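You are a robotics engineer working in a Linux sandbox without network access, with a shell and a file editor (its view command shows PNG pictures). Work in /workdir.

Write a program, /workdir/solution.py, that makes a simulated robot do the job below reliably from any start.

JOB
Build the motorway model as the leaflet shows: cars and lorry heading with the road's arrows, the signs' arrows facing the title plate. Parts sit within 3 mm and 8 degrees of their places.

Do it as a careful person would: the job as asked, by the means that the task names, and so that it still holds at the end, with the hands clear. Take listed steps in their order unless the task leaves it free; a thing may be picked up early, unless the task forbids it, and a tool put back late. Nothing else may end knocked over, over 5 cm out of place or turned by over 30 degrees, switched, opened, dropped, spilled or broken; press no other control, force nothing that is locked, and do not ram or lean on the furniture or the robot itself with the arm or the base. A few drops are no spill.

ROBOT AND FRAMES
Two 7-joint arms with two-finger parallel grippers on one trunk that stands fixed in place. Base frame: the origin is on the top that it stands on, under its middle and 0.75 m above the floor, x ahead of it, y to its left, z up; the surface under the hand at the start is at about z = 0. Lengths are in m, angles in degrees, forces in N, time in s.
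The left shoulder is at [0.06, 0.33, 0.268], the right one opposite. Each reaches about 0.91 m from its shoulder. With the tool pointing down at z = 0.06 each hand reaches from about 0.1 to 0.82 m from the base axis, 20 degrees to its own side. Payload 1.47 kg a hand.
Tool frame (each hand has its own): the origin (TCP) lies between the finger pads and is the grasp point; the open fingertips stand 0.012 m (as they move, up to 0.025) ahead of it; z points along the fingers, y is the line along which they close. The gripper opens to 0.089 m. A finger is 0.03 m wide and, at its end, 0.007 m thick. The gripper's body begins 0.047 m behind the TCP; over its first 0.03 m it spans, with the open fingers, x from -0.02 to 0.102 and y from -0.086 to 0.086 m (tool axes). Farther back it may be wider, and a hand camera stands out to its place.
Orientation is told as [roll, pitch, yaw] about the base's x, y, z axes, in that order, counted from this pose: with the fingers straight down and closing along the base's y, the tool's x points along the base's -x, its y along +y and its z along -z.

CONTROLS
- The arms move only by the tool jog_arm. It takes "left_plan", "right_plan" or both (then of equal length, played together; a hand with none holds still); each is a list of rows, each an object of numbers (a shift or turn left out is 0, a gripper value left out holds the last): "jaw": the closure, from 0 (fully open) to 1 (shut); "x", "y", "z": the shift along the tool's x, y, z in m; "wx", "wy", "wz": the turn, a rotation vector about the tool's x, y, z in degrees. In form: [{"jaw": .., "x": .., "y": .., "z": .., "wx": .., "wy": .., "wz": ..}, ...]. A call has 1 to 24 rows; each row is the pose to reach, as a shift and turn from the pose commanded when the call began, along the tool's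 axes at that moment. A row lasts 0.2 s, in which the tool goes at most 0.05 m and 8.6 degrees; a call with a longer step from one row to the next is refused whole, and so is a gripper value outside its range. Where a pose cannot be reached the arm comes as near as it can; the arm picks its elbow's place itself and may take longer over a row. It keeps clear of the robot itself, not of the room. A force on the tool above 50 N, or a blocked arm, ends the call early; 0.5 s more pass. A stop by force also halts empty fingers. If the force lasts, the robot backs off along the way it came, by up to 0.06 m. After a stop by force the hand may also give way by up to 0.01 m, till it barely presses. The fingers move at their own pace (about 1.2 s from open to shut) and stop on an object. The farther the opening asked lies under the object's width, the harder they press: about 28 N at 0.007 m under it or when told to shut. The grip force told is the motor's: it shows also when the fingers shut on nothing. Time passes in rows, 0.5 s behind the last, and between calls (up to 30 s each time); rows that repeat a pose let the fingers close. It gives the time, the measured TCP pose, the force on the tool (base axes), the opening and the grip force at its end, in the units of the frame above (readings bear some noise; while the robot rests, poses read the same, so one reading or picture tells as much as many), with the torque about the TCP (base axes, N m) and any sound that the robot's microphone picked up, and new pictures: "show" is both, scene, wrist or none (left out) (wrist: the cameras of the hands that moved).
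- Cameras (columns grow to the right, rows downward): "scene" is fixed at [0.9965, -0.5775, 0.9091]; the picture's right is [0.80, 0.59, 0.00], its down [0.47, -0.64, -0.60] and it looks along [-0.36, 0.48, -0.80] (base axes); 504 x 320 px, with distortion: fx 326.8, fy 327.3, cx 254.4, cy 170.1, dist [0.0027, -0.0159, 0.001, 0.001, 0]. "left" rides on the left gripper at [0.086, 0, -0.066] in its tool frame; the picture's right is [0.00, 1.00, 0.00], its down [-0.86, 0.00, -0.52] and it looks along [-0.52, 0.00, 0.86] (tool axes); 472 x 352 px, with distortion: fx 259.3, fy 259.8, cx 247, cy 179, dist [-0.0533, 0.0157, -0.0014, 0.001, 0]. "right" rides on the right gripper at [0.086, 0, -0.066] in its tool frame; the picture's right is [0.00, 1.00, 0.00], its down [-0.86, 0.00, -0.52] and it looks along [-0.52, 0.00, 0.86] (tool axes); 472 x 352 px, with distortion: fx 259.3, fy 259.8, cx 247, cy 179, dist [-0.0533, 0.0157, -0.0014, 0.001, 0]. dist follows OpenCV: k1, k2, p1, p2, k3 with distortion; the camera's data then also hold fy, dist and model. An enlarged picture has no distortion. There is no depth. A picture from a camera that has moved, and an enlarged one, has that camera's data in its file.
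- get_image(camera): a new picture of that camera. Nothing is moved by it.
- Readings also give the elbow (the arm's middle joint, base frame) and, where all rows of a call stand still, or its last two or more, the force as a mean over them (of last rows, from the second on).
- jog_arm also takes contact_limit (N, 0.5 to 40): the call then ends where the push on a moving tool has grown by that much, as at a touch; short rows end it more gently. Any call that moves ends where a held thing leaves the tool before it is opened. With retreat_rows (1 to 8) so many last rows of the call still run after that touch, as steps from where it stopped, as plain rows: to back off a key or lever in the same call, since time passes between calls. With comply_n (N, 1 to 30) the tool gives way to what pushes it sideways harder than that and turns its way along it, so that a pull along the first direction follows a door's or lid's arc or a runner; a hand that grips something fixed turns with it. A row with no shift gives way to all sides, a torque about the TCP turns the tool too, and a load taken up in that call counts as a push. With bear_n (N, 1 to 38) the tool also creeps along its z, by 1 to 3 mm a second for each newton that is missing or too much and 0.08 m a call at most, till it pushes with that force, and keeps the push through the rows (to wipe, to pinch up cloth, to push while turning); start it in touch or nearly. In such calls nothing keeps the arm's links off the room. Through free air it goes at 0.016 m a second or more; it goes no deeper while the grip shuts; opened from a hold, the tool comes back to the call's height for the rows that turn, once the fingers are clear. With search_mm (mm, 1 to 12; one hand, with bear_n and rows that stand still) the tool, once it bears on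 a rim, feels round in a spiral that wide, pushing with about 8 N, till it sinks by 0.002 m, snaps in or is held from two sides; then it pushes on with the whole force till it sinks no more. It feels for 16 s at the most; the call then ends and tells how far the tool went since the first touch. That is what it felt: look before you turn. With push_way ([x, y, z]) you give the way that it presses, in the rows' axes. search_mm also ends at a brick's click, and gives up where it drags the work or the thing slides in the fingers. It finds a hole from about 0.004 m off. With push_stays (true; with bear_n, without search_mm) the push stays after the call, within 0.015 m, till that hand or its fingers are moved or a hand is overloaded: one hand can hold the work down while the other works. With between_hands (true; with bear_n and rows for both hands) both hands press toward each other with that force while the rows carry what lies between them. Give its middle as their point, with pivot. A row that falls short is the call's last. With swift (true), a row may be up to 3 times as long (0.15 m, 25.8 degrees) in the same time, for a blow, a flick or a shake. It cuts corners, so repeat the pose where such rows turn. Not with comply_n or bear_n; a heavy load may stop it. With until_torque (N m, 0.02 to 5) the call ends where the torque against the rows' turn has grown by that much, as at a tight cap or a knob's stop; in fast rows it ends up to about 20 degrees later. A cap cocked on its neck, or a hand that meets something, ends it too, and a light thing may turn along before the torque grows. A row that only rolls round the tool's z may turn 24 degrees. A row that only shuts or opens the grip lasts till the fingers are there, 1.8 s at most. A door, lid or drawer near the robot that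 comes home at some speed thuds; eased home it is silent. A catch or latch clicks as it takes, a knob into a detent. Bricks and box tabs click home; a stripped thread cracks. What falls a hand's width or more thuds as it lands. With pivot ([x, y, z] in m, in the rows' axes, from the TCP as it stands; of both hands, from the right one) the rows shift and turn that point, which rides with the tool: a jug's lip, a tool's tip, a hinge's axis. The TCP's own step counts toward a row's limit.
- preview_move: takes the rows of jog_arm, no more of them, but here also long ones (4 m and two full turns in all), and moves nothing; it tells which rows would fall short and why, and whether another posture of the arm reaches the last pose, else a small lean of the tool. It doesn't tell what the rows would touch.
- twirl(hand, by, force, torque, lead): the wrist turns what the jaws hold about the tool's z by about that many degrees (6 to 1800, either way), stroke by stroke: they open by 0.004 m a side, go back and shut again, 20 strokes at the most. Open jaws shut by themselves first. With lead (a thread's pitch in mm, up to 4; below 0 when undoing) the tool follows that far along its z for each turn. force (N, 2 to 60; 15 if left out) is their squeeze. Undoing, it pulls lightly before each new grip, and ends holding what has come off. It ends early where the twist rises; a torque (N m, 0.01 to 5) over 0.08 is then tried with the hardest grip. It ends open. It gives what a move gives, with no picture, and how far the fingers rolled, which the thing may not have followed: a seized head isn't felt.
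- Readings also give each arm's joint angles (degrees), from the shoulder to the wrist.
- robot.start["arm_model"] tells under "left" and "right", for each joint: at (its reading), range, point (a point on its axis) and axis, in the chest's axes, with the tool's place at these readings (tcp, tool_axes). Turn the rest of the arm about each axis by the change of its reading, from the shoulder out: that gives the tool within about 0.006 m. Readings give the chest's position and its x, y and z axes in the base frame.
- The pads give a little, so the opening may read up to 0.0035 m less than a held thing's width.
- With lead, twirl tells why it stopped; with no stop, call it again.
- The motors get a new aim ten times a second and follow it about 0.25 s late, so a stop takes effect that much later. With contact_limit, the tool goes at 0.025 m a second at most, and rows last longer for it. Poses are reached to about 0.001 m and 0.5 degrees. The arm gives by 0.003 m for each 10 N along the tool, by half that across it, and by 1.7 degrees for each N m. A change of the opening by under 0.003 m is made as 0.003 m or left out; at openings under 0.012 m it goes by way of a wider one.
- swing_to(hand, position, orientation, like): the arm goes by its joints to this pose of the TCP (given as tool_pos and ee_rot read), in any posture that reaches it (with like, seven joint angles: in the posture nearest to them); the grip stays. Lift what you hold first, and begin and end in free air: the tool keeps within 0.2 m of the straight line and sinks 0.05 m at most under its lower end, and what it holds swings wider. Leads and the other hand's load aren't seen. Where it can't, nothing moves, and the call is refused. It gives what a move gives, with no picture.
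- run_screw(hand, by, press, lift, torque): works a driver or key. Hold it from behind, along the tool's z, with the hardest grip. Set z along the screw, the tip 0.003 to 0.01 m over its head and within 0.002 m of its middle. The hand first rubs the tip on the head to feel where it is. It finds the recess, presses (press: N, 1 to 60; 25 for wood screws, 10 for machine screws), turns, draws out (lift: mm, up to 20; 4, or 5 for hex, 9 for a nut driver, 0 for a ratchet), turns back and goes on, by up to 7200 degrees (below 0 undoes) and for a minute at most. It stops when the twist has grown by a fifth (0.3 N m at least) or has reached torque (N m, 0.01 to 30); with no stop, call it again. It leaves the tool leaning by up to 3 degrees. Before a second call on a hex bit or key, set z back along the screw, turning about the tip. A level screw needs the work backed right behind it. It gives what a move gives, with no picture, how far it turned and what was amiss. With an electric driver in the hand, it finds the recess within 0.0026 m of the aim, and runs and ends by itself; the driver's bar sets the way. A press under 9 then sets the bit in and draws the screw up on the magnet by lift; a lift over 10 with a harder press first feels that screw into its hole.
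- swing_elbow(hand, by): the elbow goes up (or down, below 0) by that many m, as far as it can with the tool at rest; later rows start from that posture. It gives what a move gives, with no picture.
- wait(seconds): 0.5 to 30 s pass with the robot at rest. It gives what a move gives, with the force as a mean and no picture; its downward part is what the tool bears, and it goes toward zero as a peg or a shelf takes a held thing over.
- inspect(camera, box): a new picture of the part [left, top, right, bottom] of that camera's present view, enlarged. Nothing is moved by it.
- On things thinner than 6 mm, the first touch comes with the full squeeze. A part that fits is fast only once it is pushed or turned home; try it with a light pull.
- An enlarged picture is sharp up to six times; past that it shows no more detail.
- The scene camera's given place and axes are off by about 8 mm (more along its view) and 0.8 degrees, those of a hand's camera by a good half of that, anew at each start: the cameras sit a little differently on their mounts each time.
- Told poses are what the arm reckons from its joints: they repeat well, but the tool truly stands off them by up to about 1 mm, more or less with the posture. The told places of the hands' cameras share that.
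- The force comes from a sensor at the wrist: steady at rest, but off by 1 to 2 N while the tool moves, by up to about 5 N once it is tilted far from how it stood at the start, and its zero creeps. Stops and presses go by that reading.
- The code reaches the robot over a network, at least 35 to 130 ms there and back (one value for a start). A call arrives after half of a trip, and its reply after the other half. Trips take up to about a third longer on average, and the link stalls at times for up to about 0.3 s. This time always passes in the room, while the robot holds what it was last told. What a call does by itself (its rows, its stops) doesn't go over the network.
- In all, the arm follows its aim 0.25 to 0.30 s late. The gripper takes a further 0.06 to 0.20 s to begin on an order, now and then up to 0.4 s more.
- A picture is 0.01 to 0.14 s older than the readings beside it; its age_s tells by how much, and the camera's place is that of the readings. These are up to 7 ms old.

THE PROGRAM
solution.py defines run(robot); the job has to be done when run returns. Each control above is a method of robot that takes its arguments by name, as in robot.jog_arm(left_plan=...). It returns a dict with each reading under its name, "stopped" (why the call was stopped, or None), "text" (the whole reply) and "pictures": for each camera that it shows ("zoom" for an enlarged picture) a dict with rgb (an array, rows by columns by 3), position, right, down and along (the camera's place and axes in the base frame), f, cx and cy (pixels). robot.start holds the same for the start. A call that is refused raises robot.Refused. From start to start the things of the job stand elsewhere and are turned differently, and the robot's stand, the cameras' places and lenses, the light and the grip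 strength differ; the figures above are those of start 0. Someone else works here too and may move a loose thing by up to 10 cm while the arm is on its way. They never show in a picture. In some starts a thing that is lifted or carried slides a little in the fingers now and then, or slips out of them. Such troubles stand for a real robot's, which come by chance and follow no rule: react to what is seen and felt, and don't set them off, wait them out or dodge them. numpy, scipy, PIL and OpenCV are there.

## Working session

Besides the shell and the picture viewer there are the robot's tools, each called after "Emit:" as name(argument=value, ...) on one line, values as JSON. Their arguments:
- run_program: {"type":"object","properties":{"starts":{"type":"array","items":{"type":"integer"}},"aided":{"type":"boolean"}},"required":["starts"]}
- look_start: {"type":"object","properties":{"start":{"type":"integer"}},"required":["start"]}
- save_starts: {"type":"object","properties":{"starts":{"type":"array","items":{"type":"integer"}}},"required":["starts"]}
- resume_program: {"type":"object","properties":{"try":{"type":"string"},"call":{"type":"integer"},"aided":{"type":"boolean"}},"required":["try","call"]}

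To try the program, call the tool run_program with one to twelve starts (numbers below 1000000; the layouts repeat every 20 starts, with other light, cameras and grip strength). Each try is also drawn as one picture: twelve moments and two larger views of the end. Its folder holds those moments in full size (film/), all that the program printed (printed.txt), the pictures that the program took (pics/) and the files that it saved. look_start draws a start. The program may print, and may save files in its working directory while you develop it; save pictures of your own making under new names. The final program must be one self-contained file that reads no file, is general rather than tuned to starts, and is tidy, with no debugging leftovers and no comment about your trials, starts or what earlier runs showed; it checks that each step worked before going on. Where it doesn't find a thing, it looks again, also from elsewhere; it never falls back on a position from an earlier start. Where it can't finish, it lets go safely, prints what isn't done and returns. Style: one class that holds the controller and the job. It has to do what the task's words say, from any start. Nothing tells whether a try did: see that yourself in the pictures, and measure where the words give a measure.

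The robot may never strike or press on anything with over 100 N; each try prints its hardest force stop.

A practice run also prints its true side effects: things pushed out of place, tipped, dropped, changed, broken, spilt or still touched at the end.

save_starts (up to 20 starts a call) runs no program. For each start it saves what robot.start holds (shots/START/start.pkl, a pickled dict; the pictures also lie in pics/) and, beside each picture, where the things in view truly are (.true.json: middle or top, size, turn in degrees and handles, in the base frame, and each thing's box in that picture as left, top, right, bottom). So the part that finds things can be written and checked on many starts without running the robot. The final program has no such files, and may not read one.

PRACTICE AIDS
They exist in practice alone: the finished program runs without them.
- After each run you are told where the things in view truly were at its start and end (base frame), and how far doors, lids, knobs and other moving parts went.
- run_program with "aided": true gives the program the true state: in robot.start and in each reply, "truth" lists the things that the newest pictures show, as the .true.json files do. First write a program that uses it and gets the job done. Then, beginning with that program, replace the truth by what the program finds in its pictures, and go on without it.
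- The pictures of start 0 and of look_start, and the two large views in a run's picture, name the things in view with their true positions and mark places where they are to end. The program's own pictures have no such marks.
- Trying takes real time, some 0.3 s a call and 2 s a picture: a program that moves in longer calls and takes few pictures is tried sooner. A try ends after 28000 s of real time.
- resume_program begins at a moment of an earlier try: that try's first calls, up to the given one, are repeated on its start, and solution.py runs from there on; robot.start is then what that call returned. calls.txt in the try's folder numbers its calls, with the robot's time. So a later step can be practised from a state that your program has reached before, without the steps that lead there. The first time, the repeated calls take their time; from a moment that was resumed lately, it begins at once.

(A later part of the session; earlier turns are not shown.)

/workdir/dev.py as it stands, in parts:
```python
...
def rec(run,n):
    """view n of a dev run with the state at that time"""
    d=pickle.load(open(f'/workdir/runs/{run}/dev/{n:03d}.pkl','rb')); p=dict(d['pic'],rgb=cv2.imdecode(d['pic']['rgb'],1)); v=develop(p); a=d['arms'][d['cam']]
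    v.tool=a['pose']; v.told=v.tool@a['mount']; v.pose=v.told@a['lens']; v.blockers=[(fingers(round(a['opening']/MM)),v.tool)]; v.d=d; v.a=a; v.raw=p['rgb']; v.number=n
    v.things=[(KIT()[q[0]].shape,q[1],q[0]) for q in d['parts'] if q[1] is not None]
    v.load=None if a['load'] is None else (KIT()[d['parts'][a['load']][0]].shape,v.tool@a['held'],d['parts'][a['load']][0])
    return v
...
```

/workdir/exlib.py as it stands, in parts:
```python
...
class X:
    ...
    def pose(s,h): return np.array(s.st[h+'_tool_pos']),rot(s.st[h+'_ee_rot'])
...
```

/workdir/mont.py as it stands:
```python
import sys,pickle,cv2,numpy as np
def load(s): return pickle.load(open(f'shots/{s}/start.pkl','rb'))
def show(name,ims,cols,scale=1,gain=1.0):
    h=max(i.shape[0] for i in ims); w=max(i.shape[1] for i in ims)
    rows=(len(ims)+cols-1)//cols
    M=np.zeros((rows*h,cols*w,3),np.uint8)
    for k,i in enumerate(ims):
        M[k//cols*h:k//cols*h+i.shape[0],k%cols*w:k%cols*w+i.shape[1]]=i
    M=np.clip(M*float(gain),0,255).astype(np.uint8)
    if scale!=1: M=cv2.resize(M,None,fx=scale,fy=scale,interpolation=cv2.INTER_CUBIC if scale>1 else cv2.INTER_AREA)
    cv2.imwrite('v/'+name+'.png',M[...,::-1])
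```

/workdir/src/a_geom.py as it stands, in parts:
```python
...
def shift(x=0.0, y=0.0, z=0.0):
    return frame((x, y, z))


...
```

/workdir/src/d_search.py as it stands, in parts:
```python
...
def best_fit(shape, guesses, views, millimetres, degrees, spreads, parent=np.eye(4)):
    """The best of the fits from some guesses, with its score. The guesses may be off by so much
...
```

```bash
cd /workdir; awk '/p63 plan tree/{f=1} f' runs/013_start56/printed.txt | cut -c1-120 | head -24; echo; awk '/p86 plan blue/{f=1} f' runs/013_start56/printed.txt | cut -c1-120 | head -50; echo;  awk '/p93 plan beam/{f=1} f' runs/013_start55/printed.txt | cut -c1-120 | head -22; awk '/p71 plan blue/{f=1} f' runs/014_start65/printed.txt | cut -c1-120 | head -24
```

```text
t490 p63 plan tree left cost 0.2 w34 tilt 0>0  0.9s
 recheck p63 0.62 (-0.2 -0.2 -0.2 | 0.1 0.1 1.5)
 load w32.7 firm 0.58 slid 0.59 (-0.5 -0.3 0.1 | -0.1 1.9 0.0)
 base sup 0.89 (0.6 0.6 0.4 | -0.0 -0.2 0.0)
  #304 jog_arm {'contact_limit': 5} z 87.3 F [0.4, 0.6, 0.6] stop: stopped in row 4 (left hand): the force on the tool c
 lowered 12.6 [ 0.5 -0.7]
 load w32.4 firm 0.36 slid 0.43 (-0.5 -0.8 0.3 | 0.2 -0.6 0.0)
 base sup 0.89 (-0.3 0.1 0.5 | -0.0 -0.2 0.0)
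  #309 jog_arm {'contact_limit': 5} z 87.2 F [0.7, 0.5, 0.4] stop: stopped in row 4 (left hand): the force on the tool c
 lowered 12.7 [ 0.5 -0.6]
Setback: the tree does not go onto its peg
-- call 310 real 1308
t518 p66 plan tree left cost 4.5 w34 tilt -1>1 STAGE (401.3 199.8 6.0 | 0.0 0.0 -30.0) 0.0s
 load w32.4 firm 0.38 slid 0.44 (-0.1 -0.2 0.1 | -0.2 0.2 0.0)
  #317 jog_arm {'contact_limit': 5} z 64.7 F [0.5, 0.6, 0.2] stop: stopped in row 7 (left hand): the force on the tool c
 lowered 6.5 [ 0.5 -0.4]
 let go [ 0.5 -0.4  6.5]
 recheck p67 0.66 (-3.6 -0.9 -6.4 | 0.1 0.1 2.6)
-- call 321 real 1341
 ident tree 0 looks (398.0 200.3 6.0 | -0.0 0.1 -24.9)
t531 p68 plan tree left cost 0.3 w34 tilt 0>0  0.8s
 recheck p68 0.66 (-0.0 -0.2 -0.0 | 0.0 -0.0 4.2)
 load w32.7 firm 0.49 slid 0.55 (-0.6 -0.3 0.1 | 0.1 1.1 -0.0)
 base sup 0.92 (0.4 -0.1 0.3 | -0.0 -0.2 -0.0)

t705 p86 plan blue sign left cost 1.1 w3 tilt 15>15  0.2s
 recheck p86 0.65 (0.7 -1.9 -0.1 | 0.3 0.0 0.2)
 load w2.7 firm 0.58 slid 0.66 (1.1 0.1 -0.1 | -0.0 0.0 0.2)
 base sup 0.94 (-0.1 -0.7 0.6 | -0.0 -0.0 -0.1)
  #446 jog_arm {'contact_limit': 5} z 151.7 F [0.6, 0.1, 0.5] stop: stopped in row 10 (left hand): the force on the tool
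 lowered 2.9 [ 0.1 -0.7]
  #447 jog_arm {'bear_n': 9.0} z 151.7 F [-0.4, 1.6, 8.1] stop: None
 load w2.7 firm 0.54 slid 0.63 (0.3 0.1 -0.1 | 0.1 -0.2 0.1)
 base sup 0.94 (-0.2 0.2 0.6 | 0.0 -0.0 0.1)
 load w2.7 firm 0.64 slid 0.65 (0.2 0.0 -0.0 | 0.1 -0.3 0.1)
 base sup 0.94 (0.4 -0.1 0.5 | 0.0 -0.0 0.0)
  #455 jog_arm {'contact_limit': 5} z 152.0 F [0.6, 0.2, 0.4] stop: stopped in row 10 (left hand): the force on the tool
 lowered 3.1 [0.4 0.1]
  #456 jog_arm {'bear_n': 9.0} z 151.9 F [-0.5, 1.4, 9.6] stop: None
Setback: the blue sign does not go onto its peg
-- call 457 real 1807
t743 p90 plan blue sign left cost 4.7 w3 tilt -1>14 STAGE (401.3 199.8 6.0 | 0.0 0.0 120.0) 0.0s
 load w2.7 firm 0.72 slid 0.75 (-0.1 -0.1 -0.0 | -0.0 -0.6 0.1)
  #464 jog_arm {'contact_limit': 5} z 54.1 F [0.6, -0.1, 0.6] stop: stopped in row 8 (left hand): the force on the tool 
 lowered 3.6 [0.2 0. ]
 let go [0.2 0.  3.6]
 recheck p91 0.66 (-1.3 -0.4 -3.6 | -0.1 0.2 0.1)
-- call 468 real 1832
  ways 0.66/up1/m0.00 0.67/up1/m0.00 [91]
 recheck p92 0.61 (0.8 1.3 0.0 | 0.2 -0.1 -0.1)
  ways 0.63/up1/m0.82 0.63/up1/m0.00 [91, 92]
 ident blue sign 1 looks (402.1 199.4 6.6 | -0.1 -0.0 120.1)
t761 p93 plan blue sign left cost 0.5 w3 tilt 0>0  0.1s
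 recheck p93 0.70 (0.3 0.7 -0.5 | 0.1 0.0 0.0)
 load w2.7 firm 0.55 slid 0.67 (0.0 0.2 0.1 | -0.2 0.4 -0.1)
 base sup 0.81 (-0.3 0.7 0.6 | -0.0 -0.1 0.0)
  #485 jog_arm {'contact_limit': 5} z 154.5 F [0.5, 0.2, 0.1] stop: stopped in row 5 (left hand): the force on the tool 
 lowered 10.6 [-0. -0.]
  #486 jog_arm {'bear_n': 9.0} z 154.3 F [-0.3, 1.0, 8.6] stop: None
 load w2.7 firm 0.55 slid 0.66 (-0.0 0.0 -0.0 | -0.0 0.1 0.0)
 base sup 0.79 (-0.1 -0.1 0.9 | -0.0 -0.0 -0.0)
 load w2.7 firm 0.54 slid 0.67 (2.3 -0.2 0.4 | 0.0 -9.3 0.1)
Setback: the blue sign does not sit in the fingers as it should
-- call 492 real 1894
t789 p97 plan blue sign left cost 14.6 w3 tilt -1>8 STAGE (401.3 199.8 6.0 | 0.0 0.0 150.0) 0.0s
 load w2.7 firm 0.59 slid 0.72 (-6.3 0.1 2.2 | 0.1 11.8 0.1)
 load w2.7 firm 0.67 slid 0.65 (-0.1 -0.1 -0.0 | -0.1 0.2 0.0)
  #502 jog_arm {'contact_limit': 5} z 48.2 F [0.2, 0.0, 0.5] stop: stopped in row 9 (left hand): the force on the tool c
 lowered 4.4 [0.4 0.3]
 let go [0.4 0.3 4.4]
 recheck p99 0.69 (3.3 -0.0 -4.4 | -0.2 -0.1 0.6)
-- call 506 real 1925
  ways 0.69/up1/m0.00 0.71/up1/m0.00 [99]
 recheck p100 0.54 (-0.1 -0.1 -0.0 | -0.0 -0.0 0.3)
  ways 0.60/up1/m0.86 0.61/up1/m0.00 [99, 100]

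t743 p93 plan beam right cost 2.1 w15 tilt 0>0  0.4s
 recheck p93 0.72 (2.1 -0.1 1.9 | -0.2 -0.2 0.5)
 load w15.6 firm 0.57 slid 0.58 (0.2 0.5 0.5 | -0.5 -0.0 0.1)
 base sup 0.86 (1.0 -0.3 0.1 | 0.0 0.1 0.1)
  #460 jog_arm {'contact_limit': 5} z 119.0 F [0.0, 0.6, 0.6] stop: stopped in row 11 (right hand): the force on the too
 lowered 4.6 [ 0.6 -0.8]
  #461 jog_arm {'bear_n': 9.0} z 119.0 F [-2.0, -0.2, 8.3] stop: None
 load w15.2 firm 0.58 slid 0.58 (0.5 -0.3 0.2 | -0.1 -0.3 0.0)
 base sup 0.81 (-0.2 -0.3 0.1 | -0.0 0.0 0.0)
 load w15.2 firm 0.58 slid 0.58 (0.1 -0.1 0.1 | -0.2 -0.2 -0.0)
 base sup 0.84 (-0.0 -0.0 0.2 | 0.0 0.1 0.0)
  #469 jog_arm {'contact_limit': 5} z 118.6 F [0.3, 0.6, 0.9] stop: stopped in row 10 (right hand): the force on the too
 lowered 4.4 [0.1 0. ]
  #470 jog_arm {'bear_n': 9.0} z 118.8 F [-1.7, 0.7, 8.9] stop: None
Setback: the beam does not go onto its peg
-- call 471 real 1871
t788 p97 plan beam right cost 4.2 w15 tilt -1>0 STAGE (481.7 0.7 6.0 | 0.0 0.0 90.0) 0.0s
 load w15.2 firm 0.63 slid 0.63 (0.6 -0.1 -0.0 | -0.2 -0.1 -0.0)
  #478 jog_arm {'contact_limit': 5} z 38.7 F [0.4, 0.4, 0.9] stop: stopped in row 9 (right hand): the force on the tool 
 lowered 4.8 [0.7 0.7]
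 let go [0.7 0.7 4.8]
 recheck p98 0.70 (0.8 0.1 -4.6 | 0.1 -0.3 0.2)
t629 p71 plan blue sign right cost 0.6 w3 tilt 0>0  0.3s
 recheck p71 0.65 (-0.1 -0.2 -0.4 | -0.0 -0.0 0.2)
 load w2.8 firm 0.52 slid 0.65 (-0.2 -0.1 0.2 | -0.1 -0.5 -0.1)
 base sup 0.89 (-0.2 0.1 0.2 | 0.0 -0.0 0.1)
  #371 jog_arm {'contact_limit': 5} z 149.4 F [-0.4, -0.8, 0.4] stop: stopped in row 13 (right hand): the force on the t
 lowered 5.9 [0.6 0. ]
  #372 jog_arm {'bear_n': 9.0} z 149.1 F [-0.9, -2.5, 8.9] stop: None
 load w2.8 firm 0.53 slid 0.68 (3.7 0.1 -2.0 | 0.1 -3.7 -0.1)
 base sup 0.90 (0.1 -0.3 0.2 | 0.0 -0.0 -0.1)
 load w2.8 firm 0.62 slid 0.65 (0.1 0.1 -0.0 | 0.1 -0.2 -0.1)
 base sup 0.88 (0.1 -0.0 0.1 | 0.0 -0.0 0.1)
  #380 jog_arm {'contact_limit': 5} z 156.0 F [0.1, 0.0, 0.0] stop: stopped in row 10 (right hand): the force on the too
 lowered 10.9 [0.6 0.1]
 load w2.8 firm 0.60 slid 0.67 (0.7 -0.1 -0.3 | -0.1 0.1 -0.0)
 base sup 0.88 (-0.2 0.2 0.2 | 0.0 -0.0 -0.1)
 lowered -0.5 [0.2 0.3]
 let go [ 0.2  0.3 -0.5]
 base sup 0.89 (-0.0 -0.2 -0.1 | 0.0 -0.0 0.0)
 sits blue sign True home 0.60 (0.2 -0.1 -0.2 | -0.1 0.0 0.3) other 0.59 (0.1 -0.2 -0.7 | -0.2 0.4 0.3)
-- call 389 real 1554
  ways 0.56/up1/m0.00 0.56/up1/m-1.00 [71, 70, 64, 53]
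 recheck p77 0.63 (-0.7 1.1 -0.4 | -0.1 0.0 0.6)
  ways 0.57/up1/m0.77 0.57/up1/m-1.00 [71, 70, 77, 64]
 ident green sign 1 looks (518.0 -263.9 6.3 | 0.7 -0.2 -129.4)
```

```bash
cd /workdir; cat > t_load.py <<'EOF'
from dev import *
import os
RUNS='011_start44 012_start22 013_start56 013_start55 014_start65 014_start41 014_start68 014_start30 012_start35 011_start40'.split()
def cases(R):
    prev=None; N=len(glob.glob(f'runs/{R}/dev/[0-9]*.pkl'))
    for n in range(1,N+1):
        if not os.path.exists(f'runs/{R}/dev/{n:03d}.pkl'): continue
        d=pickle.load(open(f'runs/{R}/dev/{n:03d}.pkl','rb')); a=d['arms'][d['cam']]
        if a['load'] is None: prev=None; continue
        first=prev is None
        if first: prev=a['held']
        if a['opening']>.001: yield n,first,prev
def new(S,P,tool,views,w):
    found=best_fit(S,[shift(z=-z)@P for z in (0,.003,.006)],views,(0.6,0.6,2),1,(1.5,1,.6,.4,.3))
    return found
if __name__=='__main__':
  for R in RUNS[int(sys.argv[1])::2]:
    out=[]
    for n,first,H in cases(R):
        v=rec(R,n); S,_,name=v.load; P=v.tool@H
        old=best_fit(S,[P],[v],(1,.7,.7),(.7,1.2,.7),(1.5,1,.6,.4,.3),v.tool)
        fs=[best_fit(S,[shift(z=-z)@P],[v],(0.6,0.6,2),1,(1.5,1,.6,.4,.3)) for z in (0,.003,.006)]
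        f=max(fs,key=lambda g:g.score+.02*(g is fs[0]))
        dd=lambda g:(g.pose[:3,3]-P[:3,3])*1e3
        if abs(dd(f)[2])>1.5 or np.linalg.norm(dd(f)[:2])>1 or f.score<.42 or (R,n) in (('013_start56',87),('013_start56',94),('013_start55',94),('014_start65',72)):
            print(R[4:],n,name,'first' if first else '     ','old %.2f'%old.score,dd(old).round(1),'new',' '.join('%.2f/%.1f/n%d'%(g.score,dd(g)[2],g.count) for g in fs),'lat %.1f'%np.linalg.norm(dd(f)[:2]),flush=True)
EOF
export OMP_NUM_THREADS=1 OPENBLAS_NUM_THREADS=1; (timeout 570 python3 t_load.py 0 > o0.txt 2>&1 & timeout 570 python3 t_load.py 1 > o1.txt 2>&1; wait); cat o0.txt o1.txt
```

```text
start44 38 white car first old 0.29 [-0.5  0.2  0.3] new 0.71/-3.1/n105 0.70/-3.5/n105 0.71/-3.8/n104 lat 0.3
start44 41 yellow car first old 0.52 [ 1.5  0.2 -0.4] new 0.58/-2.9/n105 0.59/-3.0/n105 0.60/-3.2/n104 lat 0.3
start44 42 yellow car       old 0.23 [-0.4  0.2  0.2] new 0.24/0.4/n105 0.56/-3.0/n105 0.56/-3.2/n104 lat 0.1
start44 43 yellow car       old 0.51 [ 1.5  0.1 -0.8] new 0.56/-2.7/n105 0.57/-2.9/n105 0.59/-3.2/n105 lat 0.1
start44 69 post       old 0.24 [-0.1 -0.2 -0.3] new 0.27/-0.7/n66 0.59/-2.8/n66 0.48/-4.7/n66 lat 0.0
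start44 70 post       old 0.28 [-0.2 -0.4  0.9] new 0.31/0.9/n66 0.61/-3.5/n66 0.61/-3.6/n66 lat 0.2
start44 76 beam first old 0.59 [ 0.5 -0.4  0.5] new 0.58/5.0/n344 0.58/0.3/n368 0.50/-8.6/n428 lat 0.4
start44 77 beam       old 0.61 [ 0.5 -0.8  0.6] new 0.59/2.7/n367 0.55/-0.8/n397 0.53/-6.1/n421 lat 0.4
start56 26 hedge first old 0.58 [-0.3 -0.1  0.3] new 0.58/0.7/n44 0.61/-2.1/n44 0.50/-5.2/n44 lat 0.1
start56 65 tree       old 0.33 [-0.8 -0.2  0.1] new 0.32/0.4/n122 0.19/-2.7/n121 0.10/-6.5/n119 lat 0.5
start56 66 tree       old 0.31 [-0.5 -0.6  0.1] new 0.31/0.3/n122 0.14/-2.9/n120 0.04/-6.4/n117 lat 0.5
start56 84 beam first old 0.67 [-0.4 -1.   1.1] new 0.64/3.6/n336 0.64/-1.1/n367 0.56/-3.2/n388 lat 0.6
start56 87 blue sign first old 0.56 [-0.1  1.1 -0.1] new 0.58/-2.0/n71 0.58/-3.5/n71 0.55/-5.0/n70 lat 0.6
start56 88 blue sign       old 0.51 [-0.1  0.8 -0.1] new 0.53/-1.5/n69 0.52/-3.6/n71 0.51/-5.1/n70 lat 0.4
start56 89 blue sign       old 0.56 [-0.   0.8 -0. ] new 0.59/-1.7/n69 0.59/-3.8/n71 0.59/-5.2/n70 lat 0.4
start56 90 blue sign       old 0.67 [-0.4  0.8 -0.1] new 0.67/-1.6/n69 0.70/-3.2/n71 0.67/-4.9/n70 lat 0.2
start56 94 blue sign first old 0.54 [-0.2  0.   0.1] new 0.53/0.3/n34 0.57/-3.8/n42 0.57/-4.4/n43 lat 0.2
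start56 95 blue sign       old 0.53 [-0.3  0.1  0.1] new 0.53/0.4/n34 0.56/-3.8/n42 0.56/-4.4/n44 lat 0.4
start56 96 blue sign       old 0.53 [-0.3  0.1  0.1] new 0.52/0.4/n34 0.57/-3.8/n43 0.55/-4.5/n44 lat 0.2
start56 97 blue sign       old 0.58 [-0.3 -0.2  0.1] new 0.57/0.5/n34 0.62/-3.8/n43 0.59/-5.3/n43 lat 0.2
start65 52 tree first old 0.43 [0.7 0.3 0. ] new 0.42/0.4/n125 0.43/-1.0/n125 0.22/-5.0/n124 lat 0.5
start65 65 post first old 0.47 [ 0.1  0.9 -0.6] new 0.49/-1.7/n53 0.50/-1.9/n53 0.19/-4.7/n65 lat 0.3
start65 72 blue sign first old 0.53 [ 0.1 -0.2  0.2] new 0.51/0.7/n58 0.60/-3.8/n64 0.60/-5.6/n66 lat 0.2
start65 73 blue sign       old 0.55 [ 0.1 -0.3  0.2] new 0.52/0.7/n58 0.60/-3.9/n64 0.61/-5.6/n66 lat 0.1
start65 74 blue sign       old 0.54 [ 0.1 -0.2  0.2] new 0.53/0.7/n58 0.60/-3.0/n64 0.60/-5.3/n66 lat 0.2
start65 75 blue sign       old 0.54 [ 0.2 -0.2  0.2] new 0.52/0.6/n58 0.59/-3.8/n66 0.60/-5.2/n66 lat 0.2
start35 75 tree first old 0.35 [ 0.   0.1 -0.3] new 0.34/-1.3/n125 0.33/-1.7/n125 0.29/-3.0/n127 lat 0.2
start35 81 tree first old 0.37 [-0.2  0.  -0.1] new 0.36/-0.2/n125 0.34/-1.1/n126 0.12/-7.4/n124 lat 0.1
start35 156 tree first old 0.20 [0.1 0.5 0. ] new 0.20/0.1/n99 0.21/-2.9/n96 0.19/-4.5/n96 lat 0.4
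start22 36 hedge first old 0.40 [-0.2  0.2  0.2] new 0.41/0.5/n46 0.28/-2.9/n46 0.23/-6.1/n45 lat 0.2
start22 39 hedge first old 0.29 [-0.2  0.3  0.4] new 0.32/0.5/n32 0.07/-3.6/n37 0.14/-5.8/n54 lat 0.2
start22 52 yellow car first old 0.38 [ 0.2 -0.1  0.4] new 0.37/0.5/n104 0.10/-3.6/n103 0.14/-8.0/n110 lat 0.2
start22 58 lorry first old 0.30 [-0.2  0.2  0.4] new 0.30/0.4/n214 0.30/0.3/n214 0.15/-5.3/n216 lat 0.3
start55 91 post first old 0.42 [-0.2 -0.7  0.8] new 0.42/1.8/n100 0.41/0.2/n98 0.18/-5.8/n91 lat 0.4
start55 94 beam first old 0.55 [-0.5  0.2  0.5] new 0.55/0.8/n325 0.53/-0.9/n344 0.42/-5.0/n368 lat 0.4
start55 100 beam first old 0.60 [ 0.4 -0.7  0.3] new 0.57/4.2/n278 0.56/-0.5/n303 0.44/-7.3/n351 lat 0.3
start41 70 beam first old 0.71 [-1.  -0.1  0.6] new 0.68/3.2/n290 0.57/-1.9/n316 0.57/-2.3/n321 lat 0.1
start41 88 green sign first old 0.52 [ 0.7 -0.1 -0.3] new 0.53/-1.2/n41 0.56/-1.8/n42 0.44/-5.7/n51 lat 0.1
start41 89 green sign       old 0.57 [ 0.9 -0.2 -0.1] new 0.57/-1.4/n41 0.61/-2.5/n43 0.37/-5.9/n45 lat 0.2
start41 90 green sign       old 0.57 [ 0.9 -0.2 -0.1] new 0.57/-1.4/n41 0.60/-2.5/n43 0.33/-6.1/n47 lat 0.2
start41 91 green sign       old 0.57 [ 0.9 -0.2 -0.1] new 0.56/-1.4/n41 0.59/-2.5/n43 0.35/-6.1/n45 lat 0.2
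start40 74 post first old 0.39 [0.1 0.8 0. ] new 0.31/-0.4/n34 0.27/-1.6/n36 0.03/-5.9/n54 lat 0.3
start40 77 beam first old 0.58 [0.4 0.3 0.7] new 0.55/3.9/n293 0.52/0.2/n321 0.43/-2.2/n344 lat 0.2
```

```bash
cd /workdir; wc -l src/*; cat mk.sh; cat devcfg.py; ls runs
```

```text
   240 src/a_geom.py
   172 src/b_shapes.py
   171 src/c_vision.py
   274 src/d_search.py
   242 src/e_arms.py
  1009 src/f_builder.py
  2108 total
#!/bin/bash
# mk.sh dev  -> with logging wrapper ; mk.sh -> final
cd /workdir
if [ "$1" = dev ]; then cat src/*.py tail.py devcfg.py > solution.py; else cat src/*.py > solution.py; fi
python3 -c "import ast,sys; ast.parse(open('solution.py').read())" && wc -l solution.py
MAX_SETBACKS=28; MAX_REAL=4000; EXTRA=0
ONLY={}
002_start1
003_start7
004_start0
005_start0
005_start3
006_start3
006_start5
007_start3
007_start5
008_start19
008_start4
009_start20
009_start23
010_start28
010_start29
011_start40
011_start44
012_start22
012_start25
012_start35
012_start36
013_start45
013_start48
013_start55
013_start56
014_start30
014_start41
014_start65
014_start68
```

```bash
cd /workdir; sed -n 1,330p src/f_builder.py
```

```text
# ---------------------------------------------------------------- the job

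MAT_TOP, BASE_TOP = 0.006, 0.022
OVER_PARTS, OVER_ALL = 0.11, 0.31  # heights that clear any loose part, and anything on the bench
FOUND, CERTAIN = 0.36, 0.47  # scores at which a fit is believed, and believed without a search
SEARCH_STEP = 0.004
SEARCH_REACH = (0.12, 0.3) + (2.0,) * 5  # how far from its last place a lost part is sought, in turn
SIGHTINGS = 4  # sightings of the base that have to agree to tell how a camera sits
TRIES = 14  # moves that one place may take
HOVER = 0.012  # how far over its peg a part is lined up
PRESS = 9.0  # enough to push a part home, too little to drag the base along
BENCH_DEPTH = 0.7  # how far back from the middle of the mat there is room for the elbows
OTHER_ARM = np.array([[(-0.1, 0.19, 0.0), (0.21, 0.7, 0.7)]])  # the room that the left arm is parked in
LEAFLET_BULK = np.array([[(-0.212, 0.0, -0.15), (0.212, 0.304, 0.0)]])  # the board and its stand
OPEN_BENCH = np.array([[(-0.2, -0.48, -1.0), (0.42, 0.48, 1.0)],  # round the mat, in its axes
                       [(-0.32, -0.36, -1.0), (0.0, 0.48, 1.0)]])


class Builder:
    """The two arms, what is known about the bench, and the job.

    A step that goes wrong raises InterruptedError and is planned afresh from what is then seen;
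    RuntimeError ends the job."""

    def __init__(self, robot):
        self.robot = robot
        self.arms = [arm_model(robot.start, name) for name in HANDS]
        self.read(robot.start)
        kinds = kit()
        self.places = [Record(name=name, pose=shift(x * MM, y * MM, z * MM) @ turn("z", angle),
                              part=None, tries=0) for step in STEPS for name, x, y, z, angle in step]
        self.parts = [Record(name=place.name, kind=kinds[place.name], shape=kinds[place.name].shape,
                             pose=None, last=None, place=None, sure=False, since=0, searches=2,
                             stagings=0) for place in self.places]
        self.base = Record(shape=model_base([]), rest=shift(z=BASE_TOP), pose=None,
                           pegged=model_base(base_pegs()), pegs=build(base_pegs()))
        self.mat = Record(shape=work_mat(), rest=shift(z=MAT_TOP), pose=None)
        self.leaflet = Record(shape=leaflet(), pose=None)
        self.leaflet.rest = turn("z", 90) @ resting(self.leaflet.shape, turn("x", 60))
        self.covariance = np.kron(np.eye(3), doubt(6, 0.6))  # of the base and the two lenses
        self.views, self.pictures = [], 0
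        self.bumps = []  # where a tool met something that is not on the map
        self.lowest = OVER_ALL

    def run(self):
        try:
            self.get_bearings()
            while place := self.next_place():
                place.tries += 1
                if place.tries > TRIES:
                    raise RuntimeError(f"the {place.name} does not get to its place")
                self.attempt(self.work_on, place)
        except RuntimeError as trouble:
            print("Giving up:", trouble)
        self.finish()

    def attempt(self, step, *arguments):
        try:
            step(*arguments)
            return True
        except (InterruptedError, ValueError, self.robot.Refused) as trouble:
            print("Setback:", trouble)
            return False

    def insist(self, step, *arguments):
        if not any(self.attempt(step, *arguments) for _ in range(4)):
            raise RuntimeError(f"cannot {step.__name__.replace('_', ' ')}")

    def next_place(self):
        """The first empty place; the finished model is looked over before there is none."""
        if all(place.part for place in self.places):
            self.insist(self.look_model_over)
        for place in self.places[::-1]:
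            if place.part and not place.part.sure and not self.holder():
                self.attempt(self.check_seat, place.part)
        return next((place for place in self.places if not place.part), None)

    def work_on(self, place):
        """One move towards filling a place."""
        if not self.holder():
            self.find_missing(place)
            for part in self.loose():
                if part.name == place.name and not part.sure:
                    self.identify(part)
        move = self.plan(place)
        if not move.arm:
            if self.holder():
                self.put_aside(self.holder())
            for part in self.loose():
                if part.name == place.name:
                    part.sure, part.since = False, self.pictures
            raise InterruptedError(f"no way to bring the {place.name}")
        if not move.arm.load:
            self.pick(move)
        if move.place:
            self.put_in_place(move)
        else:
            self.put_down(move)

    def finish(self):
        """Lets go of what is held, clears the hands and tells what is not done."""
        for _ in range(3):
            if self.holder():
                self.attempt(self.put_aside, self.holder())
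        if self.mat.pose is not None:
            for arm in self.arms * 2:
                self.attempt(self.park, arm)
        empty = [place.name for place in self.places if not place.part]
        print("Not in place: " + ", ".join(empty) if empty else "The model is built.")

    # ------------------------------------------------------------ what is known

    def holder(self):
        return next((arm for arm in self.arms if arm.load), None)

    def standing(self, but=None):
        return [part for part in self.parts if part.pose is not None and part is not but]

    def loose(self):
        return [part for part in self.standing() if not part.place]

    def missing(self):
        return [part for part in self.parts
                if part.pose is None and all(arm.load is not part for arm in self.arms)]

    def take_off_map(self, part):
        """Notes that a loose part is no longer where it stood."""
        part.last, part.pose, part.searches = part.pose, None, 0

    def set_base(self, pose):
        """Notes where the base is, and so the parts on it."""
        for part in self.standing():
            if part.place:
                part.pose = pose @ inverse(self.base.pose) @ part.pose
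        self.base.pose = pose

    def floor(self, points):
        """The height of the base, the mat or the bench under each point."""
        height = np.zeros(points.shape[:-1])
        for thing in (self.mat, self.base):
            over = np.abs(carry(inverse(thing.pose), points)[..., :2]) < thing.shape.size[:2] / 2
            height[over.all(-1)] = thing.rest[2, 3]
        return height

    def off_mat(self, points):
        return box_gap(carry(inverse(self.mat.pose), points * [1, 1, 0]), self.mat.shape.box)

    def obstacles(self, but=None):
        return [(thing.shape, thing.pose) for thing in (self.leaflet, *self.standing(but))
                if thing.pose is not None]

    # ------------------------------------------------------------ moving

    def read(self, reply):
        """Takes in the readings; tells why the call was stopped, if it was."""
        for arm in self.arms:
            turned = Rotation.from_euler("xyz", reply[f"{arm.name}_ee_rot"], degrees=True)
            arm.pose = frame(reply[f"{arm.name}_tool_pos"], turned.as_matrix()) @ DOWN
            arm.joints = np.radians(reply[f"{arm.name}_joint angles"])
            arm.opening = reply[f"{arm.name}_grip_width"]
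        return reply["stopped"]

    def arrive(self, arm, target, reply):
        """Takes in the reply to a move, and notes the aim from which the next rows count."""
        stopped = self.read(reply)
        distance, angle = apart(target, arm.pose)
        there = not stopped and distance < 2 * MM and angle < 1.5
        arm.aim = nudged(target, 0.35 * offset(target, arm.pose)) if there else arm.pose
        return stopped

    def play(self, arm, rows, **options):
        return self.robot.jog_arm(**{f"{arm.name}_plan": rows}, **options)

    def jog(self, arm, poses, stride=0.04, **options):
        """Leads the tool through some poses; tells why it was stopped, if it was."""
        steps = in_steps(arm.aim, poses, stride)
        for some in np.split(steps, range(23, len(steps), 23)):
            rows = offset(arm.aim, some) * np.repeat([1, 180 / np.pi], 3)
            rows = [dict(zip(("x", "y", "z", "wx", "wy", "wz"), row)) for row in rows.tolist()]
            if stopped := self.arrive(arm, some[-1], self.play(arm, rows, **options)):
                return stopped
        return None

    def swing(self, arm, way):
        """Follows rows of joint angles; tells why it was stopped, if it was."""
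        tools = forward(arm, way)[0]
        turned = Rotation.from_matrix((tools[-1] @ DOWN)[:3, :3]).as_euler("xyz", degrees=True)
        try:
            return self.arrive(arm, tools[-1], self.robot.swing_to(
                hand=arm.name, position=tools[-1, :3, 3].tolist(), orientation=turned.tolist(),
                like=np.degrees(way[-1]).tolist()))
        except self.robot.Refused as refusal:
            return self.jog(arm, tools) if np.ptp(way[:, 2]) < 0.3 else str(refusal)

    def open_to(self, arm, opening):
        if abs(arm.opening - opening) > 3 * MM:
            self.read(self.play(arm, [{"jaw": float(np.clip(1 - opening / FULL_OPENING, 0, 1))}]))

    def elbow_room(self, arm, joints):
        """The share of the wished distance from the wall and the leaflet that the arm's links keep.
        Till the leaflet is found, the bracket of the upper arm has to point backwards."""
        balls = links(arm, joints)
        to_wall = balls[..., 0].min(1) - LINK_RADIUS - (self.mat.pose[0, 3] - BENCH_DEPTH)
        if self.leaflet.pose is None:
            return np.minimum(to_wall / 0.05, (50 - np.abs(np.degrees(joints[:, 0]) - 55)) / 10)
        to_board = box_gap(carry(inverse(self.leaflet.pose), balls), self.leaflet.shape.box).min(1)
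        return np.minimum(to_wall / 0.05, (to_board - LINK_RADIUS) / 0.02)

    def stance(self, arm, tools, back, near=None, twist=0.0):
        """Joint angles for tool poses, with their strain and elbow room. These count also where
        the tool is drawn back so far."""
        joints, strain = reach(arm, tools, near, np.radians(twist))
        share = self.elbow_room(arm, joints)
        if back:
            drawn, extra = reach(arm, tools @ shift(z=-back), joints)
            strain += 0.5 * extra + 8 * (drawn - joints)[:, 4] ** 2
            share = np.minimum(share, self.elbow_room(arm, drawn))
        return joints, strain, share

    def posture(self, arm, tools, back):
        """The best stance for each tool pose; the upper arm is twisted where it would else be
        cramped."""
        joints, strain, share = self.stance(arm, tools, back)
        for twist, extra in TWISTS:
            rows = np.flatnonzero(np.isfinite(strain) & (shortfall(share) > extra))
            if len(rows):
                other, cost, spare = self.stance(arm, tools[rows], back, twist=twist)
                better = cost + extra + shortfall(spare) < strain[rows] + shortfall(share[rows])
                rows = rows[better]
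                joints[rows], strain[rows], share[rows] = other[better], cost[better] + extra, spare[better]
        return joints, strain, share

    def room(self, arm, tools, joints, boxes, wish, but=None):
        """The share of the wished distance from all things that the arm keeps at each pose. The
        load counts unless it is the part to leave out."""
        load = carry(tools, cargo(arm, but))
        points = np.concatenate([carry(tools, lattice(boxes)), load], 1)
        gaps = [box_gap(carry(inverse(thing.pose), points), thing.shape.box)
                for thing in (self.mat, self.base)]
        share = np.min(gaps + [points[..., 2]], axis=(0, 2)) / (wish - 5 * MM)
        mirror = [1, -np.sign(arm.points[0, 1]), 1]
        share = np.minimum(share, box_gap(points * mirror, OTHER_ARM).min(1) / 0.04)
        if self.leaflet.pose is not None:
            gap = box_gap(carry(inverse(self.leaflet.pose), points), LEAFLET_BULK).min(1)
            share = np.min([share, gap / (wish + 0.02), self.elbow_room(arm, joints)], axis=0)
        things = [(part.shape, part.pose) for part in self.standing(but)]
        for shape, pose in things + [(self.base.pegs, self.base.pose)]:
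            seen = inverse(tools) @ pose
            near = gripper_gap(middle_of(shape, seen), boxes) < np.linalg.norm(shape.size) / 2 + wish
            if near.any():
                gap = gripper_gap(carry(seen[near], shape.cloud), boxes).min(1)
                share[near] = np.minimum(share[near], gap / wish)
            gap = box_gap(carry(inverse(pose), load), shape.box).min(1, initial=np.inf)
            share = np.minimum(share, gap / wish)
        return share

    def straying(self, tools, boxes):
        """How far the gripper gets from the mat while it is low, to where other things may stand."""
        points = carry(tools, lattice(boxes)[::3])
        beyond = box_gap(carry(inverse(self.mat.pose), points), OPEN_BENCH)
        return np.minimum(beyond, np.maximum(OVER_ALL - points[..., 2], 0)).max(1)

    def hardship(self, arm, tools, boxes, wish, but=None, back=0.0, near=None):
        """The cost of each tool pose, infinite if it cannot be taken or drawn back from so far,
        and its joint angles, which may have to be near some others."""
        joints, cost, elbow = (self.posture(arm, tools, back) if near is None else
                               self.stance(arm, tools, back, near))
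        for failed in arm.failures:
            distance, angle = apart(failed, tools)
            cost += 4 * np.exp(-(distance / 0.12) ** 2 - (angle / 25) ** 2)
        for bump in self.bumps:
            cost += 30 * np.exp(-(np.linalg.norm(tools[:, :3, 3] - bump, axis=1) / 0.07) ** 2)
        fine = np.flatnonzero(np.isfinite(cost))
        if len(fine):
            share = np.minimum(elbow[fine], self.room(arm, tools[fine], joints[fine], boxes, wish, but))
            cost[fine] += (np.where(share > 0.25, shortfall(share), np.inf)
                           + (self.straying(tools[fine], boxes) / 0.06) ** 2)
        return cost, joints

    def effort(self, arm, tools):
        """The cost of being at each of some poses in free air, and its joint angles."""
        boxes = gripper(arm.opening)
        cost, joints = self.hardship(arm, tools, boxes, 0.03)
        cost[(tools[:, 2, 3] < self.lowest + 0.02) | (self.straying(tools, boxes) > 0.02)] = np.inf
        return cost + 10 * shortfall(self.elbow_room(arm, joints)), joints

    def easiest(self, arms, tools, costs):
        """The arm and the index of the tool pose for which the costs and the effort are least."""
        cheap, totals = np.argsort(costs)[:400], []
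        for arm in arms:
            effort, joints = self.effort(arm, tools[cheap])
            totals.append(costs[cheap] + effort + 0.2 * np.abs(joints - arm.joints).max(1) + arm.parked)
        if not np.isfinite(np.min(totals)):
            raise InterruptedError("no pose to go to")
        which, best = np.unravel_index(np.argmin(totals), np.shape(totals))
        return arms[which], cheap[best]

    def ascent(self, arm, pose, joints, level):
        """The best way from a pose up to where all that the arm carries is above a level: straight
        up, or bending in towards the shoulder."""
        boxes = gripper(arm.opening)
        rise = max(level - carry(pose, np.r_[lattice(boxes), cargo(arm)])[:, 2].min(), 0)
        inward = unit((arm.points[0] - pose[:3, 3]) * [1, 1, 0])
        done = np.linspace(0, 1, 3 + int(rise / 0.03))[1:, None]
        best = Record(cost=np.inf)
        for pull in (0, 0.06, 0.14, 0.24):
            if best.cost > 6 * pull:
                tools = frame(rise * UP * done * (2 - done) + pull * inward * done ** 2) @ pose
                way, strain = reach(arm, tools, joints)
                share = self.room(arm, tools, way, boxes, 0.01)
                cost = (6 * pull + strain.max() ** 0.5 + shortfall(share).mean()
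                        + 2 * np.abs(way - joints)[:, 4].max() ** 2)
                if cost < best.cost:
                    best = Record(cost=cost, tools=tools if rise + pull > 0.004 else [], joints=way[-1])
        return best

    def route(self, arm, goal, joints):
        """The lowest good way to a pose with its joint angles: an ascent, swings and a descent.
        Half way, the upper arm may lean forward, to keep the elbow off the wall."""
        boxes = gripper(arm.opening)
        best = Record(cost=np.inf)
        for lean, level in product((0, 0.45), np.arange(self.lowest, 0.42, 0.055)):
            cost = 8 * level + 4 * lean
            if best.cost < cost:
                continue
            up, down = self.ascent(arm, arm.pose, arm.joints, level), self.ascent(arm, goal, joints, level)
            cost += up.cost + down.cost
            if cost < best.cost:
```

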